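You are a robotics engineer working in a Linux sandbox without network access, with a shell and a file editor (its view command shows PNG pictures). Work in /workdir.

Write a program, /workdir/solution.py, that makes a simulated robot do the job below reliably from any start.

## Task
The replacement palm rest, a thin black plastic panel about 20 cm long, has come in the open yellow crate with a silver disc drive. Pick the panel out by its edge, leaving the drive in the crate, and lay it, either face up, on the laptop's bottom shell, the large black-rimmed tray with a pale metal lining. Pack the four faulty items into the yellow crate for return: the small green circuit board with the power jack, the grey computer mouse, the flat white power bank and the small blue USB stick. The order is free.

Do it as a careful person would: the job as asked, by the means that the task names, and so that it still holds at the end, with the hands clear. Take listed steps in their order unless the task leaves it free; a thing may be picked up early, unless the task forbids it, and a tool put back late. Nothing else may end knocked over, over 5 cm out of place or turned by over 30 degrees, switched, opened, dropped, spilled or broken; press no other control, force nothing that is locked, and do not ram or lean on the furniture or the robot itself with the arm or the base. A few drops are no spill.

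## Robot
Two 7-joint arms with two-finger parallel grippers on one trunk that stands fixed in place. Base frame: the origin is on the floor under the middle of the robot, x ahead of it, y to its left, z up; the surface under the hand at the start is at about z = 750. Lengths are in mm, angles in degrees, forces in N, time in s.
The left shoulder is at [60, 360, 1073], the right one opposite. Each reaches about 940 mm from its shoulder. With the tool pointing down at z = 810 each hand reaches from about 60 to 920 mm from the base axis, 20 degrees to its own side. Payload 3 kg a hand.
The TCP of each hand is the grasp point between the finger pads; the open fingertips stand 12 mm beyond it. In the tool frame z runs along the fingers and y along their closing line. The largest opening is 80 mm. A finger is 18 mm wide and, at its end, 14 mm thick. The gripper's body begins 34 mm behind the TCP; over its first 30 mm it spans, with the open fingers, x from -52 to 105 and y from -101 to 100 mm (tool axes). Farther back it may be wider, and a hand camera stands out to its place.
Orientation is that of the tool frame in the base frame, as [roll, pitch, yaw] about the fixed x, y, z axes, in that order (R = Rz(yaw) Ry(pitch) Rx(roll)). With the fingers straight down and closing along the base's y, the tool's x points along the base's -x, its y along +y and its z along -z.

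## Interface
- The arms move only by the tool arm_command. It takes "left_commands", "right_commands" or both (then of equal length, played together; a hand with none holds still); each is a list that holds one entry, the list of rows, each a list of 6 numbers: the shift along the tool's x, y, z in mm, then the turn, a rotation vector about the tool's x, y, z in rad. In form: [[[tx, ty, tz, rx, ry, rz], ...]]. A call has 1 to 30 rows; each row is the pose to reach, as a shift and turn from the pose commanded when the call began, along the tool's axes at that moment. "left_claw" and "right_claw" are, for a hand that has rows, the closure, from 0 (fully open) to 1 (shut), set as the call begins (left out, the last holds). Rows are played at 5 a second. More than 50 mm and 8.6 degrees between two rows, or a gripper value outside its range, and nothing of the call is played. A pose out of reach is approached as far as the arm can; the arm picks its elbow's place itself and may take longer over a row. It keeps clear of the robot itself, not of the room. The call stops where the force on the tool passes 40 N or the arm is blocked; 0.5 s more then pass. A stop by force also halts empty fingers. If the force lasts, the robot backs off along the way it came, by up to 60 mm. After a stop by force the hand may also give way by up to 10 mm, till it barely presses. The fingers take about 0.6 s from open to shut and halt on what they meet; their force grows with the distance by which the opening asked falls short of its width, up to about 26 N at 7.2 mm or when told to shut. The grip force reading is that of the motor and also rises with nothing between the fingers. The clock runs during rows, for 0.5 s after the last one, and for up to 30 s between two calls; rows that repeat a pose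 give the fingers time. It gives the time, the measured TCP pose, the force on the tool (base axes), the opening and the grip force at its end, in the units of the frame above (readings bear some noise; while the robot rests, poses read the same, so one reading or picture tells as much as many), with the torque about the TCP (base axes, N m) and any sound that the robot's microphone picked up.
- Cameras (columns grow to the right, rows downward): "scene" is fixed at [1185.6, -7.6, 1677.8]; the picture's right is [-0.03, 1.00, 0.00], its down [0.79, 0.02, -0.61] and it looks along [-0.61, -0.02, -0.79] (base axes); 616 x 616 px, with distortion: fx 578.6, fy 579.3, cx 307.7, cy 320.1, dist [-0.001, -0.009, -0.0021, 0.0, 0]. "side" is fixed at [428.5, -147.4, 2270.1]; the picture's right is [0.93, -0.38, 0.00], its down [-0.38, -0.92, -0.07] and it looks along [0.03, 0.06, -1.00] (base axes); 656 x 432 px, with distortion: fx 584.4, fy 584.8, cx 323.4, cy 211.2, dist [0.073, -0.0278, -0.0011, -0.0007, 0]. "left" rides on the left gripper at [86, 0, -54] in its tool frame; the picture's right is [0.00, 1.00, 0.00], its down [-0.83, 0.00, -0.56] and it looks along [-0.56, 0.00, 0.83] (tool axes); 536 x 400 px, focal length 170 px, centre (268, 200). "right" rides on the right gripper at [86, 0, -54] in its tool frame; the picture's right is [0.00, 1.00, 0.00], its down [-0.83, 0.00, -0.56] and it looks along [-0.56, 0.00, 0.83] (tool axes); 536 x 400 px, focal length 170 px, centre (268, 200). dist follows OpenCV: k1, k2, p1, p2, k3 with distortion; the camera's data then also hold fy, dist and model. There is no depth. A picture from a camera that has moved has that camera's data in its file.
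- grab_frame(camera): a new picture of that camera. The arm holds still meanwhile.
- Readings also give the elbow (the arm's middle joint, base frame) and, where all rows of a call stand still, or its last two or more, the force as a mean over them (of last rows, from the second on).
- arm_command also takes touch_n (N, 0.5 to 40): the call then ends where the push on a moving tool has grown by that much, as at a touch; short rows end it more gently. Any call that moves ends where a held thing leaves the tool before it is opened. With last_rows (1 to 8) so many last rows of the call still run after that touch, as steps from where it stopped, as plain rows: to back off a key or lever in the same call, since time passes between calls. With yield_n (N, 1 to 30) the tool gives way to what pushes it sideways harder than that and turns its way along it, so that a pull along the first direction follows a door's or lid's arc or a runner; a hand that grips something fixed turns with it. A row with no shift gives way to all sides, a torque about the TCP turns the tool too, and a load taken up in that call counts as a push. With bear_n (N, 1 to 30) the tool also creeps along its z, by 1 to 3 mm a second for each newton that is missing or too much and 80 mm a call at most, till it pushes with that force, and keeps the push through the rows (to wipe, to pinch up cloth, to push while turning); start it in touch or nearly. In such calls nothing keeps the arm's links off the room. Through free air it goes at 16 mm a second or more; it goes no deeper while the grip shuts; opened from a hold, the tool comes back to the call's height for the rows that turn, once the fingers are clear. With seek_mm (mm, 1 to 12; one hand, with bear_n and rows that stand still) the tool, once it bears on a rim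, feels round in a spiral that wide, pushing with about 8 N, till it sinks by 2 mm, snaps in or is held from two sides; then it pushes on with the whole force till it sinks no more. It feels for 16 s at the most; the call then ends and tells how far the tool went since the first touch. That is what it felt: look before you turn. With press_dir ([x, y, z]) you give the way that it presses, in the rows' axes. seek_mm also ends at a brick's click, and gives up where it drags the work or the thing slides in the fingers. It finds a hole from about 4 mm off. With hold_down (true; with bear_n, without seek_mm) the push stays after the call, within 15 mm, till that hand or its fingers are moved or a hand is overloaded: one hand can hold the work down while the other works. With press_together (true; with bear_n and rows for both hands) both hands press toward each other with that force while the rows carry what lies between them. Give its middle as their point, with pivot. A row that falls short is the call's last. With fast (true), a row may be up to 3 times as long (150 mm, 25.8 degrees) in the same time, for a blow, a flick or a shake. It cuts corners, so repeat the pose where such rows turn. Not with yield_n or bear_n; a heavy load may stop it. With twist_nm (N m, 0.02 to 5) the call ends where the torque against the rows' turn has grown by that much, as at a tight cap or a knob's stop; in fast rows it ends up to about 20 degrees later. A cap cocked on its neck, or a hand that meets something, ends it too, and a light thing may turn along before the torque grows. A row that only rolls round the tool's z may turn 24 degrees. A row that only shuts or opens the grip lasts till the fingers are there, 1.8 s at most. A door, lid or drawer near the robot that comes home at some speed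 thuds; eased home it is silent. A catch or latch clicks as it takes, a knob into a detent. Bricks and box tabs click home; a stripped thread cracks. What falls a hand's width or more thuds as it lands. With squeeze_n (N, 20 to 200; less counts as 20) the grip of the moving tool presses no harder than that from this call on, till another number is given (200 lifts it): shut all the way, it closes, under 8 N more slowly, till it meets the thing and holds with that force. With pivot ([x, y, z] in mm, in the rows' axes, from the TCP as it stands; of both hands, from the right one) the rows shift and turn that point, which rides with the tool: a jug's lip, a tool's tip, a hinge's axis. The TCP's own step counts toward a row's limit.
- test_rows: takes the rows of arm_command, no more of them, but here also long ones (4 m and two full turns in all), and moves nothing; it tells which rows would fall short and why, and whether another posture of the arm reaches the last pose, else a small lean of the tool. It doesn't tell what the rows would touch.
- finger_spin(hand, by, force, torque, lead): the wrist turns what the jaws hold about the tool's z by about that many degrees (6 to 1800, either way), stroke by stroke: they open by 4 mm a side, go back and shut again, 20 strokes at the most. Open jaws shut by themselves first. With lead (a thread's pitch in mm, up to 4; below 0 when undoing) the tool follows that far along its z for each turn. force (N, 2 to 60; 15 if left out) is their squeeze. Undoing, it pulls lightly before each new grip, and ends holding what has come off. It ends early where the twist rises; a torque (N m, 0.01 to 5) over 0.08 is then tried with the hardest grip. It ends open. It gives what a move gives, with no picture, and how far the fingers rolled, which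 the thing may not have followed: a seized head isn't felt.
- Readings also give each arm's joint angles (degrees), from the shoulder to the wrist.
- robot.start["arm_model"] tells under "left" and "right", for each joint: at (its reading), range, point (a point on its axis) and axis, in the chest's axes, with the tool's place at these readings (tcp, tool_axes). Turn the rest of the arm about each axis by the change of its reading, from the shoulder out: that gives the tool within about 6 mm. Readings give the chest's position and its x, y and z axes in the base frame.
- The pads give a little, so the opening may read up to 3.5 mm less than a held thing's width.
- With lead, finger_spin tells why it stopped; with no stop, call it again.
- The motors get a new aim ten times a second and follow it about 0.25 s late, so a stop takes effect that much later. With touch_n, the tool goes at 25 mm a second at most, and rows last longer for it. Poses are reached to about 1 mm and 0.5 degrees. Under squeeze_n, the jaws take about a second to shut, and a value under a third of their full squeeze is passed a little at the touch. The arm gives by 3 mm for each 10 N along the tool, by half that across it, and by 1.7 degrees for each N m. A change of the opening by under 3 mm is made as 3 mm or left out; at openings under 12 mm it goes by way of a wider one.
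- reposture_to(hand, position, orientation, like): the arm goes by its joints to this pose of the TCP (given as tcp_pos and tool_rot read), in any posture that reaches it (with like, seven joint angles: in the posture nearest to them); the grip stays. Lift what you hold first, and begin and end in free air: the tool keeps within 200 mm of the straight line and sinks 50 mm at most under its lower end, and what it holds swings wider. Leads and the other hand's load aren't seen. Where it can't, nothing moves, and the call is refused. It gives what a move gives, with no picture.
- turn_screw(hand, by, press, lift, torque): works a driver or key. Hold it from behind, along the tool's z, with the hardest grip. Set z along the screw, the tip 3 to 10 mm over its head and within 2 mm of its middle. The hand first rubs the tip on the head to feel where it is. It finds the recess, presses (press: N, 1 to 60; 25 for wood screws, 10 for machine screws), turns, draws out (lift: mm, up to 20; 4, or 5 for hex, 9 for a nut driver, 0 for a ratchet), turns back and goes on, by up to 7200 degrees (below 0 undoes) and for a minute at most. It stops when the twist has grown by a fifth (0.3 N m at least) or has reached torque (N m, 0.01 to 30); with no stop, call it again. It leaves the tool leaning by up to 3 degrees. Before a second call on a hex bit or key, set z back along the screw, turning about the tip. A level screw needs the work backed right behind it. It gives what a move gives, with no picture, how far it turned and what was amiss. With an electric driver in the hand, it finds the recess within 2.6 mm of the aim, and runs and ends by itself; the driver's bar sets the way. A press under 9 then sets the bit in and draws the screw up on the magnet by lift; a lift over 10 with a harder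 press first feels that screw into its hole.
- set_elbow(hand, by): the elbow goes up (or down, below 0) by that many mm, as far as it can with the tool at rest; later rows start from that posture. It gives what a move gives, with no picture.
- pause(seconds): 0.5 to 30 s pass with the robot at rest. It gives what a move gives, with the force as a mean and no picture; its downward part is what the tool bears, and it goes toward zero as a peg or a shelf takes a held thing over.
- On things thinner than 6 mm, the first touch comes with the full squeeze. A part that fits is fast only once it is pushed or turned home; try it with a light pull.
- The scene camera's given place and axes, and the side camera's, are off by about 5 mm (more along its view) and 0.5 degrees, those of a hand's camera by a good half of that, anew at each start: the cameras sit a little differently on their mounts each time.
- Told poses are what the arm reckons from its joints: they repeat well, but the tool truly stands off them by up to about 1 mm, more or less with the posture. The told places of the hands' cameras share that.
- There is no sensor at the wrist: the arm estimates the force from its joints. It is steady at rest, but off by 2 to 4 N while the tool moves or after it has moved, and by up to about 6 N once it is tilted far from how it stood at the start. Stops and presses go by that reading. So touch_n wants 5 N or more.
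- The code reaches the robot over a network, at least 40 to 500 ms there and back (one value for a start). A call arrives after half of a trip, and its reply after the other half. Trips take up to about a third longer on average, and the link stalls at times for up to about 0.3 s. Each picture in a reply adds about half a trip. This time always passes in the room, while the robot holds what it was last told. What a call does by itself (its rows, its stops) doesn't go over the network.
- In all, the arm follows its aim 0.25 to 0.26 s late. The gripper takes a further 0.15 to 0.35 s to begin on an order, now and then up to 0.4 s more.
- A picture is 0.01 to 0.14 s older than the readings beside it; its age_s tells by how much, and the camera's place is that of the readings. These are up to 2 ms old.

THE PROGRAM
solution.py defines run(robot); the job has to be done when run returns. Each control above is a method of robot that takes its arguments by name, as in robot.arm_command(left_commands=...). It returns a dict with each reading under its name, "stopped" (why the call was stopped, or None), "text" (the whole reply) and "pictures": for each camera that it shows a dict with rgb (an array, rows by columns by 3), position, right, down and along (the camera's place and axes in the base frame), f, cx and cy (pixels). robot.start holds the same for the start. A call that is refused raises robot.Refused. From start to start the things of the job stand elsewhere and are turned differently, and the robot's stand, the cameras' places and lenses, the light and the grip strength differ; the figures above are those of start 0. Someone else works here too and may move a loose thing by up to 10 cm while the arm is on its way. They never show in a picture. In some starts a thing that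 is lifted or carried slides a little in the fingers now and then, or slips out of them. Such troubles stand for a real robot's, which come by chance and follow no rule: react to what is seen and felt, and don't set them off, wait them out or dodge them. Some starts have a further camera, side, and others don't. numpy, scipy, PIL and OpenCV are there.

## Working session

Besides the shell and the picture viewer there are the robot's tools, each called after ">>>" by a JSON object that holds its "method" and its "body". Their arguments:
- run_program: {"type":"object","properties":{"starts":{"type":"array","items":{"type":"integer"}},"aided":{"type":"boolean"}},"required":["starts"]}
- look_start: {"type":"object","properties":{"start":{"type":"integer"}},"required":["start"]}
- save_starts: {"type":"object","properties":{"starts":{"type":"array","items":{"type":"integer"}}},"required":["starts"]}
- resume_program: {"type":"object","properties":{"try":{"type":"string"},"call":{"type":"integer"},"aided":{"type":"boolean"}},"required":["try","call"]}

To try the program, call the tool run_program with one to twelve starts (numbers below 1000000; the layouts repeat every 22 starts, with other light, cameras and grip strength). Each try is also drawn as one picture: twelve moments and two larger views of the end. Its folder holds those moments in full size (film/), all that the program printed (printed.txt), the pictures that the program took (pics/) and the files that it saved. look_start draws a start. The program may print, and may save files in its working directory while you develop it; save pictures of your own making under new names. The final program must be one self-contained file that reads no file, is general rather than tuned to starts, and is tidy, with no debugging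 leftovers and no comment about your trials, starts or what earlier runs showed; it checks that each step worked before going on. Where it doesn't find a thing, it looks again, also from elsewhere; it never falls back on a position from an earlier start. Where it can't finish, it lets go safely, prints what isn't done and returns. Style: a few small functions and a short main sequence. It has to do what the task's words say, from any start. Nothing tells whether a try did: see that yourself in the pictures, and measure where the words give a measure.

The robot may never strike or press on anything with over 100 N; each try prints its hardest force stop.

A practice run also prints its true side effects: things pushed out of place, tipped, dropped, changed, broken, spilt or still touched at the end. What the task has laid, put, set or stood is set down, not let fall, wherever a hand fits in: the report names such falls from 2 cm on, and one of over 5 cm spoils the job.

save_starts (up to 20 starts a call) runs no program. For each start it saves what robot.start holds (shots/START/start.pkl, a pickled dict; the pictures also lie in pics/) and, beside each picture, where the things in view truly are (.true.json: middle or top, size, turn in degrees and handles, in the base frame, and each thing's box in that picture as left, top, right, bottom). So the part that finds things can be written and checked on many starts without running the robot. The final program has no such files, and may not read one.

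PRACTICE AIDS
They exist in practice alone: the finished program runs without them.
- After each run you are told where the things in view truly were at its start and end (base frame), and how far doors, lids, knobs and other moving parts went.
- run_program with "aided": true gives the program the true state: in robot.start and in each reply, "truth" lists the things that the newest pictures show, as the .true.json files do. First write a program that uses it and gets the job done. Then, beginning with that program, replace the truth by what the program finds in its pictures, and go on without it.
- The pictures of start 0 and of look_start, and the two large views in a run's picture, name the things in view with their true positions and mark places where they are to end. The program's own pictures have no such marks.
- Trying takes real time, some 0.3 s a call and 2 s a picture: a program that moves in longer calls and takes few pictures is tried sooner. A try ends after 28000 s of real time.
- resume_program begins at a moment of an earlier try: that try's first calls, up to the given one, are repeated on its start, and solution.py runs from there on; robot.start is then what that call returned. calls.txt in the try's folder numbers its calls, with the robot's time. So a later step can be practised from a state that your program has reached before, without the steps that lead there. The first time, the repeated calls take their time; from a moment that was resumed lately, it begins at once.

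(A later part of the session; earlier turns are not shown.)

```bash
cd /workdir; cat src/d_flat.py src/e_arm.py
```

```text
# ---------------------------------------------------------------- finding flat things

@dataclass(frozen=True)
class Shape:
    """A thing as seen from above: a rounded rectangle (x along its length) at some level, and its colour."""
    name: str
    length: float
    width: float
    height: float
    radius: float
    level: float
    sure: float
    colour: object
    plug: float = 0
    floors: tuple = (0,)

    def solid(self, place):
        reach = self.length / 2 + self.plug
        return block([-reach, -self.width / 2, 0], [reach, self.width / 2, self.height], place)


STICK = Shape('USB stick', 46, 18, 9, 3, 8, 0.47, lambda v: (abs(v.hue - 222) < 20) & (v.sat > 0.18), plug=12)
BOARD = Shape('circuit board', 60, 40, 15, 2, 11, 0.35, lambda v: (abs(v.hue - 145) < 35) & (v.sat > 0.18))
BANK = Shape('power bank', 140, 68, 16, 9, 12, 0.7, lambda v: (v.sat < 0.07) * np.clip(v.light * 4 - 2.2, 0, 1))
MOUSE = Shape('mouse', 110, 60, 38, 28, 16, 0.33, lambda v: (abs(v.hue - 205) < 40) & (abs(v.sat - 0.08) < 0.06) & (abs(v.light - 0.6) < 0.3))
SHELL = Shape('shell', 335, 235, 35, 4, 33, 0.4, lambda v: (v.sat < 0.25) & (v.light < 0.9) & (v.dark | (abs(v.hue - 65) < 30) & (v.sat > 0.05)))
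DRIVE = Shape('drive', 128, 126, 13, 1, 13, 0.3, lambda v: ~v.dark & ~v.yellow)
PALM_REST = Shape('panel', 202, 177, 9, 6, 9, 0.4, lambda v: v.dark, floors=(0, 29))
ITEMS = (STICK, BOARD, BANK, MOUSE)


def plane_maps(views, shape, cells):
    """On a plane's cells: edge directions (as doubled angles, so that their sign drops out) and the shape's colour."""
    sums, weight, size = 0, 1e-3, norm(cells[1, 0] - cells[0, 0])
    for view in views:
        rgb = cv2.GaussianBlur(view.sample(np.sqrt(view.rgb), cells), None, max(1.5 / size, 0.6))
        down, across = np.gradient(rgb, size, axis=(0, 1))
        doubled = np.dstack([(down ** 2 - across ** 2).sum(2), 2 * (down * across).sum(2)])
        power = (down ** 2 + across ** 2).sum(2)
        clear = cv2.erode(view.sample(view.clear, cells), np.ones((5, 5)))
        rays = cells - view.eye
        trust = clear * (abs(unit(rays) @ unit(np.cross(cells[1, 0] - cells[0, 0], cells[0, 1] - cells[0, 0]))) * 400 / norm(rays, axis=2)) ** 3
        faint = 0.002 if shape is BANK else 0.012
        sums = sums + trust[..., None] * np.dstack([doubled / (power + faint ** 2)[..., None], view.sample(shape.colour(view), cells)])
        weight = weight + trust
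    return np.float32(sums / weight[..., None])


def templates(shape, angle, size):
    """The shape, turned by angle, on cells of the given size: its outline's doubled normals, and its area."""
    half = int(np.hypot(shape.length, shape.width) / 2 / size) + 3
    local = size * grid(*[np.arange(-half, half + 1)] * 2) @ turn(Z, angle)[:2, :2]
    beyond = abs(local) - [shape.length / 2 - shape.radius, shape.width / 2 - shape.radius]
    distance = norm(beyond.clip(0), axis=2) + beyond.max(2).clip(None, 0) - shape.radius
    down, across = np.gradient(distance, size)
    line, area = np.exp(-0.5 * (distance / max(0.6 * size, 1.2)) ** 2), distance < -2
    return np.float32(np.dstack([down ** 2 - across ** 2, 2 * down * across]) * (line / line.sum())[..., None]), np.float32(area / area.sum())


def match_shape(views, shape, plane, span, size, angles, allowed=None):
    """The best place for the shape within span of a plane's origin; gives its pose on the plane and a score up to 1."""
    margin = int(np.hypot(shape.length, shape.width) / 2 / size) + 3
    axes = [size * np.arange(-int(half / size) - margin, int(half / size) + margin + 1) for half in span]
    cells = grid(*axes, [0])[:, :, 0]
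    maps = plane_maps(views, shape, apply(plane, cells + shape.level * Z))
    cells, best = cells[margin:-margin, margin:-margin], (None, -1)
    mask = 1 if allowed is None else allowed(apply(plane, cells))
    for angle in angles:
        line, area = templates(shape, angle, size)
        edge = cv2.matchTemplate(np.ascontiguousarray(maps[..., :2]), line, cv2.TM_CCORR)
        score = mask * edge.clip(0) * cv2.matchTemplate(np.ascontiguousarray(maps[..., 2]), area, cv2.TM_CCORR).clip(0, 0.8) / 0.8
        if score.max() > best[1]:
            best = plane @ pose(cells[np.unravel_index(score.argmax(), score.shape)], turn(Z, angle)), score.max()
    return best


def find_shape(views, shape, plane, span, allowed=None, angles=range(0, 180, 5)):
    rough, _ = match_shape(views, shape, plane, span, 2.0 if shape.length < 100 else 3.0, angles, allowed)
    return match_shape(views, shape, rough, (8, 8), 1.0, np.arange(-5, 5.1, 1))


# ---------------------------------------------------------------- the arms

DOWN = spin(Y, 180)  # fingers down, closing along y, the camera toward -x
BENCH = block([-400, -1500, 600], [1500, 1500, TABLE])
LINK = [block([-55] * 3, [55] * 3)]
HOVER, HIGH = 980, 1120


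def hand(opening):
    """The gripper, its camera and the wrist as blocks in the tool's frame."""
    parts = [block([-22, -102, -60], [22, 102, -34]), block([-31, -102, -100], [31, 102, -50]), block([-45, -45, -290], [45, 45, -105]),
             block([-52, -20, -87], [0, 20, -45]), block([75, -20, -100], [110, 20, -50]),
             block([0, -15, -105], [52, 15, -83]), block([52, -15, -105], [75, 15, -75])]
    for side in (-1, 1):
        parts += [block([-9, side * opening / 2, -8], [9, side * (opening / 2 + 15), 12]),
                  block([-10, side * (opening / 2 + 4), -34], [10, side * (opening / 2 + 27), -8])]
    return parts


class Chain:
    """The kinematics of one arm."""

    def __init__(self, start, name):
        model, chest = start['arm_model'][name], pose(start['chest position'], np.transpose(start['chest axes']))
        self.zero, (self.low, self.high) = np.array(model['at']), np.transpose(model['range'])
        self.points, self.axes = apply(chest, model['point']), unit(model['axis'] @ chest[:3, :3].T)
        self.tool = chest @ pose(model['tcp'], np.transpose(model['tool_axes']))
        side = np.sign(self.points[0, 1])
        self.robot = [block([-220, -30, 700], [-160, 40, 2000]), block([-20, -side * 290, 700], [130, -side * 430, 1000]),
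                      block([-40, -side * 250, 1000], [160, -side * 470, 1450]), block([160, -side * 450, 1220], [450, -side * 700, 1600])]
        self.pedestal = block([-20, side * 280, 700], [140, side * 440, 1150])

    def forward(self, joints):
        """The tool's pose, and a point on each joint's axis and that axis."""
        links = pose(self.points) @ spin(self.axes, joints - self.zero) @ pose(-self.points)
        for j in range(1, 7):
            links[..., j, :, :] = links[..., j - 1, :, :] @ links[..., j, :, :]
        points, axes = ((links[..., :3, :3] @ vectors[..., None])[..., 0] for vectors in (self.points, self.axes))
        return links[..., 6, :, :] @ self.tool, points + links[..., :3, 3], axes

    def step(self, joints, target, pull=0):
        """The least change of the joints toward a pose, with a pull away from their limits where the pose leaves it free."""
        tool, points, axes = self.forward(joints)
        turns = np.cross(tool[..., :3, :3], target[..., :3, :3], axis=-2).sum(-1) / 2
        error = np.degrees(np.concatenate([(target - tool)[..., :3, 3] / 300, turns], -1))[..., None]
        slopes = np.concatenate([np.cross(axes, tool[..., None, :3, 3] - points) / 300, axes], -1)
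        jacobian = slopes.swapaxes(-1, -2)
        drift = -pull * ((2 * joints - self.high - self.low) / (self.high - self.low))[..., None] ** 3
        change = drift + slopes @ np.linalg.solve(jacobian @ slopes + 1e-3 * np.eye(6), error - jacobian @ drift)
        return np.clip(joints + change[..., 0].clip(-30, 30), self.low, self.high)

    def postures(self, targets):
        """For each pose, several attempts at joint angles that reach it."""
        joints = self.zero + np.random.default_rng(0).uniform(-1, 1, (12, 7)) * [50, 30, 50, 15, 130, 60, 150]
        joints = joints.clip(self.low, self.high)
        for target in np.moveaxis(blend(self.forward(joints)[0], targets[:, None], 14), 2, 0):
            joints = self.step(joints + 0 * target[..., 0, :1], target, 8)
        return self.step(self.step(joints, targets[:, None]), targets[:, None])

    def strain(self, joints, paths, solids):
        """How awkward it is to follow each path from its joint angles, infinite if it can't be done; and the last angles."""
        track = []
        for target in paths.swapaxes(0, 1):
            joints = self.step(self.step(joints, target), target)
            track.append(joints)
        track = np.stack(track, 1)
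        tools, points, _ = self.forward(track)
        margin = np.minimum(track - self.low - [0, 0, 0, 15, 0, 42, 0], self.high - track).min((1, 2))
        able = (margin > 8) & (abs(tools - paths)[..., :3, :].max((1, 2, 3)) < 1)
        elbow, wrist = points[able, ::2, 3], points[able, ::2, 4]
        links = pose(np.stack([wrist, 0.75 * wrist + 0.25 * elbow, 0.5 * (wrist + elbow), elbow], -2))
        room = np.full(len(paths), -1.0)
        room[able] = np.minimum.reduce([clearance(links, LINK, solids + self.robot).min((1, 2)),
                                        clearance(links[:, :, 0], LINK, [self.pedestal]).min(1),
                                        clearance(tools[able, ::2], hand(80), self.robot + [self.pedestal]).min(1)])
        travel = abs(np.diff(track, axis=1)).max(2)
        cost = 0.5 * (28 - margin).clip(0) + 0.3 * (50 - room) + 0.02 * travel.sum(1) + (travel - 14).clip(0).sum(1)
        cost += 0.03 * (1250 - points[:, :, 3, 2].min(1)).clip(0) + 0.2 * (abs(track[..., 2]).max(1) - 60).clip(0)
        return np.where(room > 10, cost, np.inf), joints


class Arm:
    """One arm of the robot, with its gripper and its camera."""

    def __init__(self, robot, name):
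        self.robot, self.name, self.state = robot, name, robot.start
        self.chain, self.side, self.mount = Chain(robot.start, name), 1 if name == 'left' else -1, np.zeros(6)
        self.other, self.source, self.claw, self.doubt = None, None, 80, 0

    def reading(self, key):
        return np.array(self.state[f'{self.name}_{key}'])

    @property
    def pose(self):
        return pose(self.reading('tcp_pos'), Rotation.from_euler('xyz', self.reading('tool_rot'), degrees=True).as_matrix())

    @property
    def width(self):
        return float(self.reading('gripper_width'))

    def command(self, poses, claw=None, **options):
        if claw is not None:
            self.claw, options[f'{self.name}_claw'] = claw, 1 - claw / 80
        rows = offset(self.pose, poses) * np.repeat([1, np.radians(1)], 3)
        self.state = self.robot.arm_command(**{f'{self.name}_commands': [rows.tolist()]}, **options)

    def follow(self, keys, step=35, angle=7, **options):
        """Move through the poses; it is a setback to be stopped or to fall short."""
        path = path_through([self.pose, *keys], step, angle)[1:]
        for poses in np.array_split(path, 1 + len(path) // 25):
            self.command(poses, **options)
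            if self.state['stopped']:
                raise Setback(f"the {self.name} arm was stopped: {self.state['stopped']}")
            if np.any(abs(offset(self.pose, poses[-1])) > [8, 8, 8, 4, 4, 4]):
                raise Setback(f'the {self.name} arm fell short')

    def feel(self, keys):
        """Move gently through the poses; tells whether the hand touched something, twice in one place."""
        path, stops = path_through([self.pose, *keys], 8, 3), []
        while len(stops) < 2 or len(stops) < 6 and norm(offset(*stops[-2:])) > 2.5:
            try:
                self.follow(path[min(norm(offset(path, self.pose), axis=1).argmin() + 1, len(path) - 1):], 12, 5, touch_n=6)
                return False
            except Setback:
                if 'as was asked' not in (self.state['stopped'] or ''):
                    raise
                stops.append(self.pose)
        return True

    def grip(self, opening):
        """Open or shut the fingers to that width; gives the width that they come to."""
        self.command(np.array([self.pose] * 6), claw=opening)
        return self.width

    def rise(self, height):
        if self.pose[2, 3] < height - 3:
            self.follow([raised(self.pose, height)])

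    def ratings(self, paths, solids):
        """For each path: the cost of the arm's best way to it and along it, and the posture to take, if it needs a new one."""
        count, joints = len(paths), self.reading('joint angles')
        top = raised(self.pose, paths[:, 0, 2, 3])
        ways = np.concatenate([blend(self.pose, top, 8), blend(top, paths[:, 0], 24)], 1)
        detour, arrivals = self.chain.strain(np.tile(joints, (count, 1)), ways, [])
        postures = np.concatenate([arrivals[:, None], self.chain.postures(paths[:, 0])], 1)
        cost = np.c_[0.3 * detour, 8 + 0.03 * abs(postures[:, 1:] - joints).max(2)]
        able = np.isfinite(cost) & (abs(self.chain.forward(postures)[0] - paths[:, :1]).max((2, 3)) < 1)
        cost[~able] = np.inf
        cost[able] += self.chain.strain(postures[able], paths[np.nonzero(able)[0]], solids)[0]
        return [(row.min(), options[row.argmin()] if row.argmin() else None) for row, options in zip(cost, postures)]

    def travel(self, target, posture):
        """Go high over the bench to a pose: straight, or by way of a new posture."""
        high = target if posture is None else raised(shift(z=70) @ target, HIGH)
        self.rise(high[2, 3])
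        if posture is not None:
            angles = Rotation.from_matrix(high[:3, :3]).as_euler('xyz', degrees=True)
            try:
                self.state = self.robot.reposture_to(hand=self.name, position=high[:3, 3].tolist(), orientation=angles.tolist(), like=posture.tolist())
            except self.robot.Refused as refusal:
                raise Setback(f'the {self.name} arm has no way: {refusal}')
        self.follow([target])

    def park(self):
        rest = shift(330, self.side * 570, 1240) @ DOWN
        if norm(offset(self.pose, rest)) > 10:
            self.travel(rest, self.ratings(rest[None, None], [])[0][1])

    def let_go(self):
        """Set down whatever the hand holds, where it came from or else straight below, and draw the hand clear."""
        if self.claw == 0 and self.width > 4:
            if self.source is not None:
                self.rise(HOVER)
                approach([self], [path_through([raised(self.source, HOVER), self.source], 30, 8)], [0], [BENCH])
            self.feel([shift(z=TABLE + 15 - self.pose[2, 3]) @ self.pose if self.source is None else self.source])
        if self.pose[2, 3] < HOVER - 20 or self.claw == 0:
            self.grip(min(max(self.claw, self.width + 16), 80))
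            self.follow([self.pose @ shift(z=-30)], 10)
            self.rise(HOVER + 50)
        if self.claw < 80:
            self.grip(80)

    def picture(self):
        return self.robot.grab_frame(camera=self.name)['pictures'][self.name]

    def view(self):
        return View(self.picture(), self.mount)


def evened(paths):
    """Paths of different lengths as one array, each held at its end."""
    length = max(map(len, paths))
    return np.array([path[np.arange(length).clip(0, len(path) - 1)] for path in paths])


def best_ways(arms, paths, costs, solids):
    """The paths that one of the arms can follow, as (cost, number of the path, arm, posture), the best first."""
    ways, order = [], [n for n in np.argsort(costs) if np.isfinite(costs[n])]
    while order and not (ways and min(way[0] for way in ways) < costs[order[0]] + 8):
        batch, order = order[:24], order[24:]
        for arm in arms:
            ratings = arm.ratings(evened([paths[n] for n in batch]), solids)
            ways += [(costs[n] + cost, n, arm, posture) for n, (cost, posture) in zip(batch, ratings) if np.isfinite(cost)]
    return sorted(ways, key=lambda way: way[0])


def approach(arms, paths, costs, solids):
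    """Bring an arm to the beginning of the best path that it can follow; gives the arm and the number of the path."""
    costs = costs + arms[0].doubt * np.random.default_rng(arms[0].doubt).random(len(costs))
    for _, n, arm, _ in best_ways(arms, paths, costs, solids)[:6]:
        arm.other.park()
        with contextlib.suppress(Setback):
            arm.travel(paths[n][0], arm.ratings(paths[n][None], solids)[0][1])
            if np.isfinite(arm.chain.strain(arm.reading('joint angles')[None], paths[n][None], solids)[0][0]):
                return arm, n
        if arm.state['stopped']:
            raise Setback(f"the {arm.name} arm was stopped: {arm.state['stopped']}")
    raise Setback('no arm can get there')


def viewpoints(target, distance, elevation, azimuth):
    """Tool poses whose camera looks at the target from that distance, that far down and in that direction."""
    aim = pose(target) @ spin(Z, azimuth) @ spin(Y, np.asarray(elevation) - 56.0) @ DOWN
    return aim @ pose(-distance * np.array([-0.56, 0, 0.83]) - [86, 0, -54])


def aim(arm, target, distance, elevation, azimuth):
    """Point the arm's camera at the target, as nearly in the given way as the arm can."""
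    more, aside = combinations([0, -10, 8], [0, -20, 20, -45, 45])
    poses = raised(viewpoints(target, distance, elevation + more, azimuth + aside), 990)
    approach([arm], poses[:, None], 0.6 * abs(more) + 0.4 * abs(aside), [BENCH])
```

```bash
cd /workdir; cat src/f_panel.py src/g_pack.py
```

```text
# ---------------------------------------------------------------- what is known of the bench

CRATE_INSIDE = 70.5
CRATE_WALLS = [([CRATE_INSIDE, -CRATE_Y, 0], [CRATE_X, CRATE_Y, CRATE_RIM]), ([-CRATE_INSIDE, -CRATE_Y, 0], [-CRATE_X, CRATE_Y, CRATE_RIM]),
               ([-CRATE_X, 109, 0], [CRATE_X, CRATE_Y, CRATE_RIM]), ([-CRATE_X, -CRATE_Y, 0], [CRATE_X, -113, CRATE_FRONT + 8])]
PANEL = [block([-PANEL_X, -PANEL_Y, 0], [PANEL_X, 70, PANEL_THICK]), block([-46, 70, 0], [PANEL_X, PANEL_Y, PANEL_THICK]),
         block([-67, 70, 0], [-46, 86, PANEL_THICK])]


@dataclass
class Scene:
    """Where things were last seen: flat things by their shape, and what is in or at the crate as solids in its frame."""
    crate: np.ndarray = None
    panel: np.ndarray = None
    places: dict = field(default_factory=dict)
    packed: dict = field(default_factory=dict)
    beside: list = field(default_factory=list)

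    def walls(self):
        return [block(low, high, self.crate) for low, high in CRATE_WALLS + self.beside]

    def solids(self, but=None):
        return [BENCH, *self.walls(), *(shape.solid(T) for shape, T in self.places.items() if shape is not but)]

    def in_crate(self, points):
        return np.all(abs(apply(inv(self.crate), points))[..., :2] < [CRATE_X, CRATE_Y], -1)


# ---------------------------------------------------------------- the panel

# A frame on each edge of the panel, x pointing out and z out of the lipped face; then the same from the plain face.
EDGES = spin(Z, 90.0 * np.arange(4)) @ shift([PANEL_X, PANEL_Y] * 2)
EDGES = np.concatenate([EDGES, EDGES @ shift(z=PANEL_THICK) @ spin(X, 180)])
# Across the crate, height and tilt of the panel's lower edge, as the drive is eased down the far wall to the floor.
RAMP = np.array([(59, 150, 0), (59, 120, 8), (59, 100, 14), (58, 86, 20), (54, 60, 33), (49, 35, 46), (42, 10, 56), (0, 7, 70), (-40, 7, 80), (-40, 150, 80)])
PANEL_OPENING, SHELL_FLOOR, CARRY = 32, 22, 1100


def ramp(crate, edge, wall, keys=RAMP):
    return crate @ spin(Z, wall) @ shift(keys[:, 0], 0, keys[:, 1]) @ spin(Y, keys[:, 2]) @ inv(EDGES[edge])


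def panel_routes(scene):
    """Ways to take the panel away and leave the drive: each as the panel's key poses and a cost."""
    crate, panel = scene.crate, scene.panel
    edges = inv(crate) @ panel @ EDGES
    upward = np.nonzero(edges[:, 2, 2] > 0)[0]
    if abs(panel[2, 2]) > 0.9:
        if DRIVE not in scene.places:
            return [([panel, shift(z=60) @ panel], 0)]
        routes = []
        for edge, wall, lift in itertools.product(upward, (0, 180), (22, 70, 120)):
            keys, lifted = ramp(crate, edge, wall), shift(z=lift) @ panel
            cost = 0.08 * lift + 0.03 * norm(offset(panel, keys[0])[3:]) + 3 * (edge % 2 == 0)
            routes.append(([panel, lifted, raised(keys[0], lifted[2, 3]), *keys], cost))
        return routes
    edge = upward[edges[upward, 2, 3].argmin()]
    foot, wall = edges[edge, :3, 3], 180 * (edges[edge, 0, 0] < 0)
    if scene.in_crate(apply(crate, foot)):
        behind = RAMP[RAMP[:, 0] < max(foot[0] * np.cos(np.radians(wall)) - 15, -30)][-3:]
        behind[:, 1] = behind[:, 1].clip(foot[2])
        return [([panel, shift(z=3) @ panel, *ramp(crate, edge, wall, behind)], 0)]
    slope = -(crate @ edges[edge])[:3, 0]
    return [([panel, pose(10 * unit(slope + Z)) @ panel, pose(160 / slope[2] * slope) @ panel], 0)]


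def panel_grips():
    """Pinches all round the panel's edge, as tool poses in its frame, and their costs."""
    edge, along, angle, depth, roll = combinations(range(4), np.arange(-90, 91, 15), np.arange(-60, 61, 10), [11, 20], [-90, 90])
    grips = EDGES[edge.astype(int)] @ shift(-depth, along, PANEL_THICK / 2) @ spin(Z, angle) @ spin(Y, -90) @ spin(Z, roll)
    pads = np.float32(apply(grips, [[-8, 0, -2], [8, 0, -2], [0, 0, 10]])[..., :2])
    inside = np.array([[cv2.pointPolygonTest(np.float32(PANEL_OUTLINE), point, True) for point in pad] for pad in pads]).min(1)
    good = (inside > 3) & (clearance(grips, hand(PANEL_OPENING), PANEL) > 5)
    return grips[good], (0.06 * abs(along) + 0.08 * abs(angle) + 0.5 * (9 - inside).clip(0) + 0.3 * (depth - 11))[good]


def panel_paths(scene):
    """Tool paths that come down beside the panel, pinch it and take it away, with their costs, grips and routes."""
    grips, grip_costs = panel_grips()
    near = scene.panel @ grips @ shift(z=-40)
    inward = np.concatenate([raised(near, HIGH)[:, None], blend(raised(near, HIGH), near, 8), blend(near, scene.panel @ grips, 3)], 1)
    way_in = clearance(inward, hand(PANEL_OPENING - 4), scene.solids()).min(1)
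    paths, costs, plans = [], [], []
    for keys, cost in panel_routes(scene):
        outward, room = path_through(keys, 25, 8)[None] @ grips[:, None], way_in.copy()
        for poses in outward.swapaxes(0, 1)[::-1]:
            free = room > 2
            room[free] = np.minimum(room[free], clearance(poses[free], hand(PANEL_THICK), scene.solids(but=DRIVE)))
        for n in np.nonzero(room > 2)[0]:
            paths.append(np.concatenate([inward[n], outward[n]]))
            costs.append(cost + grip_costs[n] + 1.5 * (10 - min(room[n], 10)))
            plans.append((grips[n], keys, room[n]))
    return paths, costs, plans


def lay_paths(scene, grip):
    """Tool paths that stand the panel's far edge on the shell, then lower its near edge on the open lower finger."""
    far = (EDGES[:4, :3, 0] @ grip[:3, 2]).argmax()
    depth, paths, costs = 2 * (PANEL_X, PANEL_Y)[far % 2], [], []
    for edge, yaw, aside, tilt in itertools.product((far, far + 4), (0, 90, 180, 270), (0, -40, 40), (30, 40)):
        foot, held = scene.places[SHELL] @ shift(aside, 0, SHELL_FLOOR) @ spin(Z, yaw) @ shift(depth / 2 + 4), inv(EDGES[edge]) @ grip
        standing, down = foot @ spin(Y, tilt) @ held, -np.sign(held[2, 1])
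        tip = shift(0, 40 * down, 12)
        low = foot @ shift(18 - depth, np.clip(held[1, 3], -50, 50), 25) @ spin(Y, 55 + 90) @ spin(Z, -90 * down)
        release = path_through([standing @ tip, low, foot @ shift(-36) @ inv(foot) @ low], 20, 8) @ inv(tip)
        way_down = blend(raised(standing, CARRY), standing, 10)
        path = np.concatenate([raised(standing, CARRY)[None], way_down, release, blend(release[-1], raised(release[-1], 1000), 5)])
        room = min(clearance(way_down, hand(PANEL_THICK), scene.solids()).min(), clearance(path[11:], hand(80), scene.solids(but=SHELL)).min())
        paths.append(path)
        costs.append(0.06 * abs(aside) + 0.3 * (tilt - 30) + 2 * (yaw % 180 > 0) + (15 - min(room, 15)) if room > 3 else np.inf)
    return paths, costs


def take_panel(arms, scene):
    """Pinch the panel's edge and take it away from the crate and the drive; gives the arm and its grip."""
    paths, costs, plans = panel_paths(scene)
    arm, n = approach(arms, paths, costs, scene.solids())
    path, arm.source = paths[n], None
    arm.grip(PANEL_OPENING)
    arm.follow([path[7]])
    if arm.feel(path[8:12:3]):
        raise Setback('something is in the way to the panel')
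    if not 5 < arm.grip(0) < 16:
        raise Setback('the fingers missed the panel')
    scene.places.pop(DRIVE, None)
    arm.follow(path[12:], 13, 2.5)
    scene.panel = None
    return arm, plans[n][0]


def lay_panel(arm, scene, grip):
    paths, costs = lay_paths(scene, grip)
    path = paths[approach([arm], paths, costs, scene.solids())[1]]
    arm.follow([shift(z=45) @ path[10]])
    arm.feel([shift(z=-4) @ path[10]])
    if arm.width < 5:
        raise Setback('the panel slipped out')
    arm.grip(80)
    arm.follow(path[12:-5], 8, 3)
    arm.follow(path[-1:])


def shift_panel(arms, scene):
    """Take the panel, lying flat, by the strip between its edge and its window, and lay it in the middle of the shell."""
    side, flip, yaw = combinations([90, 270], [90, 270], [0, 180])
    grips = spin(Z, side) @ shift(61, 0, 14) @ spin(Z, flip) @ DOWN
    starts, ends = scene.places[PALM_REST] @ grips, scene.places[SHELL] @ shift(z=SHELL_FLOOR + 3) @ spin(Z, yaw) @ grips
    paths = [path_through([raised(A, HOVER), A, raised(A, 930), raised(B, 930), B], 40, 10) for A, B in zip(starts, ends)]
    solids = scene.solids(but=PALM_REST)
    costs = [0 if clearance(raised(A, 800)[None], hand(80), scene.walls())[0] > 2 else np.inf for A in starts]
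    arm, n = approach(arms, paths, costs, solids)
    arm.follow([shift(z=45) @ starts[n]])
    arm.feel([starts[n]])
    arm.source = starts[n]
    if not 40 < arm.grip(0) < 66:
        raise Setback('the fingers missed the panel')
    del scene.places[PALM_REST]
    arm.follow([raised(starts[n], 930), raised(ends[n], 930), shift(z=30) @ ends[n]], 25, 5)
    arm.feel([ends[n]])
    arm.grip(80)
    arm.rise(HOVER)


def prop_drive(arms, scene):
    """Where the drive leans on the panel outside the crate, push its foot in so far that the crate's wall will hold it up."""
    x, y, _ = apply(inv(scene.crate), scene.places.pop(DRIVE)[:3, 3])
    wall = scene.crate @ shift(np.sign(x) * CRATE_X, y) @ spin(Z, 180 * (x > 0))
    start, end = (wall @ shift(-out, 0, 7) @ DOWN @ spin(Y, -20) @ shift(z=-12) for out in (135, 68))
    arm, _ = approach(arms, [path_through([raised(start, HOVER + 50), start, end], 30, 8)], [0], scene.solids())
    arm.grip(0)
    arm.follow([shift(z=25) @ start])
    arm.feel([start])
    arm.feel([end])
    arm.follow([start, raised(start, HOVER + 50)], 20)
    arm.grip(80)
    scene.beside = [([np.sign(x) * CRATE_X, y - 75, 0], [np.sign(x) * (CRATE_X + 65), y + 75, CRATE_RIM - 10])]

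# ---------------------------------------------------------------- the faulty items

def level_under(points, solids):
    """The height in the crate of whatever lies under each point."""
    level = np.full(points.shape[:-1], CRATE_FLOOR)
    for T, half in solids:
        over = np.all(abs(apply(inv(T), points))[..., :2] < half[:2], -1)
        level = np.where(over, np.maximum(level, T[2, 3] + half[2]), level)
    return level


@functools.cache
def deepest_poses(opening):
    """Tool poses in the crate's frame with the gripper along it and the camera over a side wall, each as deep as it goes."""
    wall, across, along, pitch = combinations([0, 180], np.arange(-20, 45, 4), np.arange(-71, 2, 6), [0, 8, 16, 24])
    tools, heights = shift(y=along) @ spin(Z, wall) @ shift(-across) @ DOWN @ spin(Y, pitch), np.arange(18, 80, 2)[:, None]
    walls = [(T, half + [3, 2, 0]) for T, half in (block(low, high) for low, high in CRATE_WALLS)]
    floor = ((clearance(shift(z=heights) @ tools, hand(opening), walls) < 0.5) * heights).max(0) + 2
    return (shift(z=floor.clip(18)) @ tools)[floor < 78]


def stow_paths(scene, shape, grips):
    """For each grip, some tool paths from above the crate to where the thing is let go, and their costs."""
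    _, half = shape.solid(np.eye(4))
    opening = min(round(2 * half @ abs(grips[0, :3, 1])) + 8, 80)
    tools, packed = deepest_poses(opening), scene.packed.values()
    places, fingers = tools @ inv(grips)[:, None], apply(tools, grid([-10, 10], [-opening / 2 - 17, opening / 2 + 17], [12]).reshape(-1, 3))
    corners = apply(places, grid([-1, -0.5, 0, 0.5, 1], [-1, 0, 1], [0, 2]).reshape(-1, 3) * half)
    middles, under = (places @ pose(half * Z))[..., :3, 3], level_under(corners, packed)
    early = np.maximum((under - corners[..., 2]).max(-1), (level_under(fingers, packed) - fingers[..., 2]).max(-1)).clip(0)
    fall, room = middles[..., 2] + early - half[2] - level_under(middles, packed), CRATE_INSIDE - abs(corners[..., 0]).max(-1)
    tight, slopes = half[0] > CRATE_INSIDE - 5, np.degrees(np.arcsin(places[..., 2, 0]))
    cost = 0.2 * fall + (fall - 17).clip(0) + 0.1 * abs(slopes) + 0.25 * under.max(-1) + 0.15 * np.ptp(under, axis=-1)
    across, along = (33, -65) if half[0] < 40 else (0, 0)
    cost += 0.3 * abs(abs(middles[..., 0]) - across) + 0.25 * abs(middles[..., 1] - along)
    cost[room < (-1.5 if tight else 5)] = np.inf
    best = np.concatenate([np.argsort(np.where(side * tools[:, 0, 0] > 0, cost, np.inf))[:, :10] for side in (-1, 1)], 1)
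    chosen = np.arange(len(grips))[:, None], best
    steeper = tight * (np.copysign(np.maximum(abs(slopes[chosen]), 34), slopes[chosen]) - slopes[chosen])
    entries = places[chosen] @ pose(half * Z) @ spin(Y, -steeper) @ pose(-half * Z) @ grips[:, None]
    entries = scene.crate @ shift(z=early[chosen] + 6 + 1.2 * abs(steeper)) @ entries
    tops = raised(entries, HOVER + 30)
    paths = np.concatenate([tops[:, :, None], blend(tops, entries, 6), blend(entries, scene.crate @ tools[best], 3)], 2)
    way_in = clearance(paths[:, :, 3:9], hand(opening), scene.walls()).min(-1)
    return paths, np.where(way_in > 2, cost[chosen] + (5 - way_in).clip(0), np.inf)


def pick_paths(scene, shape):
    """Tool paths that come down round the thing, with their costs, and for each the grip and the thing's width in it."""
    paths, costs, plans = [], [], []
    place, (_, half) = scene.places[shape], shape.solid(np.eye(4))
    for quarter, width, length in ((0, shape.width, shape.length), (90, 2 * half[0], shape.width)):
        if width > 70:
            continue
        reach = min(length / 2 - 9, 30)
        yaw, along, pitch = combinations([quarter, quarter + 180], np.linspace(-reach, reach, 1 + 2 * int(reach / 7)), [-12, 0, 15, 30, 45])
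        tips = spin(Z, yaw) @ shift(along, 0, 2.5 + 9 * abs(np.sin(np.radians(pitch))))
        aims = DOWN @ spin(Y, pitch) @ shift(z=-12)
        stowing = stow_paths(scene, shape, tips @ aims)[1].min(1)
        for skew in (0, -15, 15, -30, 30) if width < 45 else (0, -10, 10) if width < 65 else (0,):
            tools = place @ tips @ spin(Z, skew) @ aims
            ways = np.concatenate([raised(tools, HOVER)[:, None], blend(raised(tools, HOVER), tools, 8)], 1)
            parts = hand(min(width + 30, 80))
            room = np.minimum(clearance(ways, parts, scene.solids(but=shape)[1:]).min(1), 3 * clearance(tools, parts, [shape.solid(place)]) + (width > 45) * abs(skew))
            cost = stowing + 0.12 * abs(pitch) + 0.1 * abs(along) + 0.3 * abs(skew) + 0.08 * quarter + (15 - room).clip(0)
            paths += list(ways)
            costs += list(np.where((room > 3) & (clearance(tools, parts, [BENCH]) > 2), cost, np.inf))
            plans += [(grip, width) for grip in tips @ aims]
    return paths, costs, plans


def pick(arms, scene, shape):
    """Grip a thing on the bench and lift it; gives the arm and its grip."""
    paths, costs, plans = pick_paths(scene, shape)
    arm, n = approach(arms, paths, costs, scene.solids())
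    tool, (grip, width) = paths[n][-1], plans[n]
    arm.follow([shift(z=shape.height + 15) @ tool], 25)
    arm.view()
    if width < 50:
        arm.grip(width + 30)
    if arm.feel([tool]) and arm.pose[2, 3] > tool[2, 3] + 3:
        raise Setback(f'the fingers came down on something beside the {shape.name}')
    arm.source = tool
    if not max(width - 16, 5) < arm.grip(0) < width + 6:
        raise Setback(f'the fingers missed the {shape.name}')
    arm.follow([shift(z=30) @ tool, raised(tool, HOVER)], 25)
    return arm, grip


def stow(arm, scene, shape, grip):
    """Lower the held thing into the crate until it rests or the hand goes no deeper, and let it go."""
    held = arm.width
    for _ in range(3):
        paths, costs = stow_paths(scene, shape, grip[None])
        path = paths[0, approach([arm], paths[0], costs[0], [BENCH, *scene.walls()])[1]]
        if not crate_has_moved(arm, scene):
            break
    else:
        raise Setback('the crate does not stay in place')
    arm.follow([raised(path[6], TABLE + CRATE_RIM + 75)], 25)
    arm.feel(path[6::3])
    if arm.pose[2, 3] > TABLE + CRATE_RIM - 25:
        raise Setback(f'the {shape.name} caught on the way into the crate')
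    if arm.width < min(held - 8, held / 2):
        raise Setback(f'the {shape.name} slipped out')
    place = inv(scene.crate) @ arm.pose @ inv(grip)
    level = shift(*place[:2, 3], level_under(place[:3, 3], scene.packed.values())) @ spin(Z, 90 * (abs(place[1, 0]) > 0.7))
    scene.packed[shape] = shape.solid(level)
    del scene.places[shape]
    arm.grip(min(arm.width + 10, 80))
    arm.follow([shift(z=10) @ arm.pose, raised(shift(z=10) @ path[6], arm.pose[2, 3] + 10), path[0]], 20, 5)
    arm.grip(80)
    find_shape([arm.view()], shape, scene.crate @ level, (20, 20), angles=range(-20, 21, 5))
```

```bash
cd /workdir; cat src/h_main.py dev/hook.py dev/lg dev/env.py dev/off.py dev/t12.py
```

```text
# ---------------------------------------------------------------- looking for things

def survey(arms, scene):
    """Look the bench over, calibrating the hand cameras on the way, and note where things seem to be."""
    views = []
    for arm in arms:
        pictures = [arm.robot.start['pictures'][arm.name]]
        for x, y, distance, elevation, azimuth in ((450, 330, 450, 84, 0), (720, 120, 400, 62, -15), (450, 40, 420, 76, -30)):
            aim(arm, [x, arm.side * y, TABLE], distance, elevation, arm.side * azimuth)
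            pictures.append(arm.picture())
        arm.mount = camera_mount(pictures)
        views += [View(picture, arm.mount) for picture in pictures[1:]]
    scene.crate, support = find_crate(views)
    if support < 4:
        raise Setback('the crate is not to be seen')
    for shape in (SHELL, *ITEMS):
        plane, span = (shift(780, 0, TABLE), (220, 250)) if shape is SHELL else (shift(480, 0, TABLE), (300, 680))
        place, score = find_shape(views, shape, plane, span, lambda points: ~scene.in_crate(points))
        if score > 0.8 * shape.sure:
            scene.places[shape] = place


def look(arm, target, distance, elevation, azimuth):
    """A list with the view of the target from about there, or an empty one if the arm can't get there."""
    try:
        aim(arm, target, distance, elevation, azimuth)
        return [arm.view()]
    except Setback:
        if arm.state['stopped']:
            raise
        return []


def locate_crate(arms, scene):
    """Find the crate from several sides, and from others if need be; gives the views."""
    for aside in (0, 25, -25):
        views = [view for arm in arms for distance, elevation, azimuth in ((320, 66, 10), (320, 80, -50), (340, 56, -95))
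                 for view in look(arm, apply(scene.crate, 100 * Z), distance, elevation, arm.side * azimuth + aside)]
        crate, support = find_crate(views) if len(views) > 1 else (None, 0)
        if support > 8:
            scene.crate = crate
            return views
    raise Setback('the crate is not to be seen')


def crate_has_moved(arm, scene):
    crate, support = fit_crate([arm.view()], scene.crate)
    moved = support < 8 or np.any(abs(offset(crate, scene.crate)) > [4, 6, 1, 1, 1, 2.5])
    if moved:
        locate_crate([arm], scene)
    return moved


def upper_face(panel):
    return panel @ (shift(z=PANEL_THICK) if panel[2, 2] > 0 else spin(X, 180))


def locate_panel(arms, scene):
    """Find the panel on, in or at the crate, and the drive on it; tells whether the panel is there."""
    views = locate_crate(arms[::-1], scene)
    panel, support = find_panel(views, scene.crate)
    if abs(panel[2, 2]) < 0.99:
        face = upper_face(panel)
        for arm in arms:
            views += look(arm, face[:3, 3], 280, 58, np.degrees(np.arctan2(-face[1, 2], -face[0, 2])) - 20 * arm.side)
        panel, support = find_panel(views, scene.crate)
    if support < 15 or clearance(panel[None], PANEL, scene.walls())[0] > 12:
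        return False
    scene.panel = panel
    scene.places.pop(DRIVE, None)
    place, score = find_shape(views, DRIVE, upper_face(panel), (50, 50), angles=range(0, 90, 3))
    if score > DRIVE.sure:
        scene.places[DRIVE] = place
    return True


def locate(arms, scene, shape, last, looks=9):
    """Look for a flat thing where it should be, and then at ever farther places; tells whether it was found."""
    spots = grid([420, 680], [-450, -150, 150, 450], [TABLE]).reshape(-1, 3)
    scene.places.pop(shape, None)
    for spot in [np.array([*last[:2], TABLE]), *spots[np.argsort(norm(spots - last, axis=1))]][:looks]:
        views = look(arms[int(spot[1] < scene.crate[1, 3])], spot, 250 + shape.length / 2, 76, 0)
        finds = [find_shape(views, shape, pose(spot + floor * Z), (200, 200), lambda points: ~scene.in_crate(points)) for floor in shape.floors if views]
        place, score = max(finds, key=lambda find: find[1], default=(None, 0))
        if score > shape.sure:
            scene.places[shape] = place
            return True
    return False


# ---------------------------------------------------------------- the job

def panel_is_laid(scene):
    return PALM_REST in scene.places and np.all(abs(offset(scene.places[SHELL], scene.places[PALM_REST])[:2]) < [55, 32])


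def move_panel(arms, scene):
    if SHELL not in scene.places and not locate(arms, scene, SHELL, scene.crate[:3, 3] + 300 * X):
        raise Setback('the shell is not to be seen')
    shell = scene.places[SHELL][:3, 3]
    if scene.panel is None and arms[0].doubt and locate(arms, scene, PALM_REST, shell, 2):
        pass
    elif locate_panel(arms, scene):
        if DRIVE in scene.places and not scene.beside and abs(scene.panel[2, 2]) < 0.9 and not scene.in_crate(scene.panel[:3, 3]):
            prop_drive(arms, scene)
            if not locate_panel(arms, scene):
                raise Setback('the panel is not to be seen')
        arm, grip = take_panel(arms, scene)
        lay_panel(arm, scene, grip)
        locate(arms, scene, PALM_REST, shell, 2)
    else:
        locate(arms, scene, PALM_REST, shell)
    if PALM_REST in scene.places and not panel_is_laid(scene):
        shift_panel(arms, scene)
        locate(arms, scene, PALM_REST, shell, 2)
    if not panel_is_laid(scene):
        raise Setback('the panel is not seen on the shell')


def check_drive(arms, scene):
    views = locate_crate([arms[int(scene.crate[1, 3] < 0)]], scene)
    place, score = find_shape(views, DRIVE, scene.crate @ shift(z=CRATE_FLOOR), (8, 50), angles=(-4, 0, 4))
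    if score > DRIVE.sure:
        scene.packed[DRIVE] = DRIVE.solid(inv(scene.crate) @ place)


def pack(arms, scene, shape):
    if not locate(arms, scene, shape, scene.places.get(shape, scene.crate)[:3, 3]):
        raise Setback(f'the {shape.name} is not to be seen')
    arm, grip = pick(arms, scene, shape)
    stow(arm, scene, shape, grip)


def attempt(job, arms, *details):
    """Try a job a few times, with ever more variety in the choice of ways; tells whether it was done."""
    for doubt in (0, 1, 8, 16, 24):
        for arm in arms:
            arm.doubt = doubt
        try:
            job(arms, *details)
            return True
        except Setback as setback:
            print(f'Setback: {setback}')
        for arm in arms:
            with contextlib.suppress(Setback):
                arm.let_go()
    return False


def run(robot):
    arms, scene = [Arm(robot, 'left'), Arm(robot, 'right')], Scene()
    arms[0].other, arms[1].other = arms[::-1]
    attempt(survey, arms, scene)
    attempt(move_panel, arms, scene)
    attempt(check_drive, arms, scene)
    for shape in ITEMS:
        attempt(pack, arms, scene, shape)
    for arm in arms:
        with contextlib.suppress(Setback):
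            arm.park()


# ======== development hook
import time as _time, pickle as _pickle, traceback as _tb
np.set_printoptions(precision=1, suppress=True, linewidth=200)
_L = open('log.txt', 'w'); _T0 = _time.time(); _S = {'truth': {}, 'n': 0, 'time': 0, 'pic': 0}
def log(*a): print('%6.1f %4.0f #%d' % (_S['time'], _time.time() - _T0, _S['n']), *a, file=_L, flush=True)
def _p(T): return np.r_[T[:3, 3], Rotation.from_matrix(T[:3, :3]).as_euler('xyz', degrees=True)]
_N = {'USB stick': 'usb stick', 'circuit board': 'power jack board', 'power bank': 'power bank', 'mouse': 'computer mouse', 'shell': 'laptop bottom shell', 'drive': 'disc drive'}
def _tr(n):
    t = _S['truth'].get(n); return t and (t['centre'], t.get('yaw'), t.get('tilt'))
def _inhand(o, h):
    T = pose(np.array(o[h + '_tcp_pos']), Rotation.from_euler('xyz', o[h + '_tool_rot'], degrees=True).as_matrix())
    if o[h + '_finger_force'] < 8 or o[h + '_gripper_width'] < 3: _S[h] = None; return
    c = [(norm(np.subtract(t['centre'], T[:3, 3])), t) for t in o.get('truth', []) if t['name'] in ('palm rest', 'usb stick', 'power jack board', 'power bank', 'computer mouse')]
    if not c: return
    t = min(c, key=lambda x: x[0])[1]; r = apply(inv(T), t['centre'])
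    if _S.get(h) is None or norm(r - _S[h]) > 2.5: log('      INHAND', t['name'], r, 'tilt', t['tilt']); _S[h] = r
class _Rob:
    def __init__(s, r): s.r = r; s.start = r.start; s.Refused = r.Refused; s.see(r.start)
    def see(s, o):
        for t in o.get('truth', []) or []:
            old = _S['truth'].get(t['name'])
            if old and 'centre' in t and norm(np.subtract(old['centre'], t['centre'])) > 2.5 and (t['centre'][2] < 905 or 'drive' in t['name']): log('      truth moved', t['name'], old['centre'], '->', t['centre'], t.get('yaw'), t.get('tilt'))
            _S['truth'][t['name']] = t
    def __getattr__(s, name):
        def f(**k):
            try: o = getattr(s.r, name)(**k)
            except s.r.Refused as e: log('    REFUSED', name, str(e)[:200]); raise
            _S['n'] += 1; _S['time'] = o.get('time', _S['time']); s.see(o)
            h = k.get('hand') or ('left' if 'left_commands' in k else 'right')
            if name in ('arm_command', 'reposture_to'):
                log('     ', name[:3], h[0], len(k.get(h + '_commands', [[]])[0]), np.array(o[h + '_tcp_pos']), np.array(o[h + '_tool_rot']).round(), 'w', o[h + '_gripper_width'], 'F', o[h + '_contact_force'], 'q', np.array(o[h + '_joint angles']).round().astype(int), 'like %s' % np.round(k['like']) if 'like' in k else '', o['stopped'] or '')
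                _inhand(o, h)
            elif name == 'grab_frame': _S['pic'] += 1
            else: log('     ', name, k)
            return o
        return f
def _wrap(name, show):
    g = globals(); f = g[name]
    def w(*a, **k):
        r = f(*a, **k); log(name, show(a, r)); return r
    g[name] = w
_wrap('find_crate', lambda a, r: (_p(r[0]), round(r[1], 1), _tr('parts bin')))
_wrap('find_panel', lambda a, r: (_p(r[0] @ shift(z=6.5)), round(r[1], 1), _tr('palm rest')))
_wrap('find_shape', lambda a, r: (a[1].name, _p(r[0])[[0, 1, 5]], round(float(r[1]), 2), _tr(_N.get(a[1].name, 'palm rest')), 'pic', _S['pic']))
_wrap('take_panel', lambda a, r: (r[1][:2, 3], r[1][:2, 2]))
_wrap('pick', lambda a, r: (r[0].name, inv(r[1])[:3, 3], np.degrees(np.arcsin(r[1][2, 0])).round()))
_wrap('camera_mount', lambda a, r: r)
_wrap('best_ways', lambda a, r: (len(a[1]), len(r), r and (round(r[0][0], 1), round(float(a[2][r[0][1]]), 1), r[0][2].name, r[0][3] is not None)))
_fc = fit_crate
def fit_crate(v, g):
    r = _fc(v, g)
    if len(v) == 1: log('fit_crate', offset(g, r[0]), round(r[1], 1), _p(r[0])[[0, 1, 5]], _tr('parts bin'))
    return r
_print = print
def print(*a, **k):
    if 'file' not in k: log('PRINT', *a)
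    _print(*a, **k)
_run = run
def run(robot):
    try: _run(_Rob(robot))
    except Exception: log(_tb.format_exc()); _print(_tb.format_exc()[-600:])
    _print('sim %.0f s, real %.0f s' % (_S['time'], _time.time() - _T0))
#!/bin/bash
# lg RUN [grep -v pattern]
sed 's/stopped in row/row/; s/: the force on the tool changed.*/ TOUCH/; s/np.float64//g; s/array//g; s/\.0\([],]\)/\1/g; s/  */ /g' /workdir/runs/$1/log.txt | grep -v -e 'best_ways (15' -e 'best_ways (1,' -e grab_frame -e 'drive tray' | cut -c1-190
import sys,time,pickle,glob
from ds import data,T,sheet,boxsegs
import os
for f in sorted(glob.glob('/workdir/src/*.py')): exec(compile(open(f).read(),f,'exec'))
np.set_printoptions(precision=2,suppress=True,linewidth=200)
HANDS=("left","right"); inverse=inv
def views(D):
    m={h:camera_mount([v for v in D['views'] if v['hand']==h][:4]) for h in HANDS}
    V=[]
    for v in D['views']:
        w=View(v,m[v['hand']]); w.tag=v['tag']; w.hand=v['hand']; w.raw=v['rgb']; V.append(w)
    return V
def draw(v,items,c,r=100,s=3):
    u=v.project(np.asarray(c,float)).round(); M=np.array([[s,0,-(u[0]-r)*s],[0,s,-(u[1]-r)*s]],float)
    im=cv2.warpAffine(np.clip(v.rgb*210,0,255).astype(np.uint8),M,(2*r*s,2*r*s),flags=cv2.INTER_CUBIC)
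    for pts,col in items:
        p=(v.project(pts)-u+r)*s; h=cv2.convexHull(p.astype(np.float32))
        cv2.polylines(im,[(h*16).astype(np.int32)],True,col,1,cv2.LINE_AA,4)
    return im
def shellT(t): return pose([*t['laptop bottom shell']['centre'][:2],785],turn(Z,90))
from env import *
F=pickle.load(open('/workdir/dev/fits.pkl','rb'))
NAMES={STICK:'usb stick',BOARD:'power jack board',BANK:'power bank',MOUSE:'computer mouse',SHELL:'laptop bottom shell'}
def tpose(sh,o): return shift(*o['centre'][:2],o['foot_top_z'][0] if sh is DRIVE else 750)@spin(Z,o['yaw']+(90. if sh in(BANK,MOUSE) else 0.))
class Fake:
    def __init__(s,start): s.start=start
def setup(s):
    D=data(s); t=T(D); sc=Scene(*F[s])
    for sh,n in NAMES.items(): sc.places[sh]=tpose(sh,t[n])
    if t['disc drive']['tilt']<5: sc.places[DRIVE]=tpose(DRIVE,t['disc drive'])
    r=Fake(D['start']); return t,sc,[Arm(r,h) for h in HANDS]
from off import *
for s in (map(int,sys.argv[1:]) if sys.argv[1:] else range(44,66)):
    t,sc,arms=setup(s); t0=time.time(); paths,costs,plans=panel_paths(sc); t1=time.time()
    W=best_ways(arms,paths,costs,sc.solids())
    o='%2d n%3d best %.1f ways %3d t %.1f %.1f'%(s%22,len(paths),min(costs,default=-1),len(W),t1-t0,time.time()-t1)
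    if W:
        c,n,arm,q=W[0]; g,keys,room=plans[n]; e=(keys[-1]@EDGES[:4])[:,2,3].argmin()
        plug=np.array(t['soldering iron plug']['centre']); pl=[block(plug-[30,30,60],plug+[30,30,65])]
        o+=' | %.1f/%.1f %s edge %d lift %d room %.0f grip %s %s cam %d plug %.0f q %s'%(c,costs[n],arm.name,e,keys[1][2,3]-keys[0][2,3],room,g[:2,3].round(),g[:2,2].round(1),np.sign(g[2,1]),clearance(paths[n],hand(32),pl).min(),None if q is None else q.round())
    print(o,flush=True)
```

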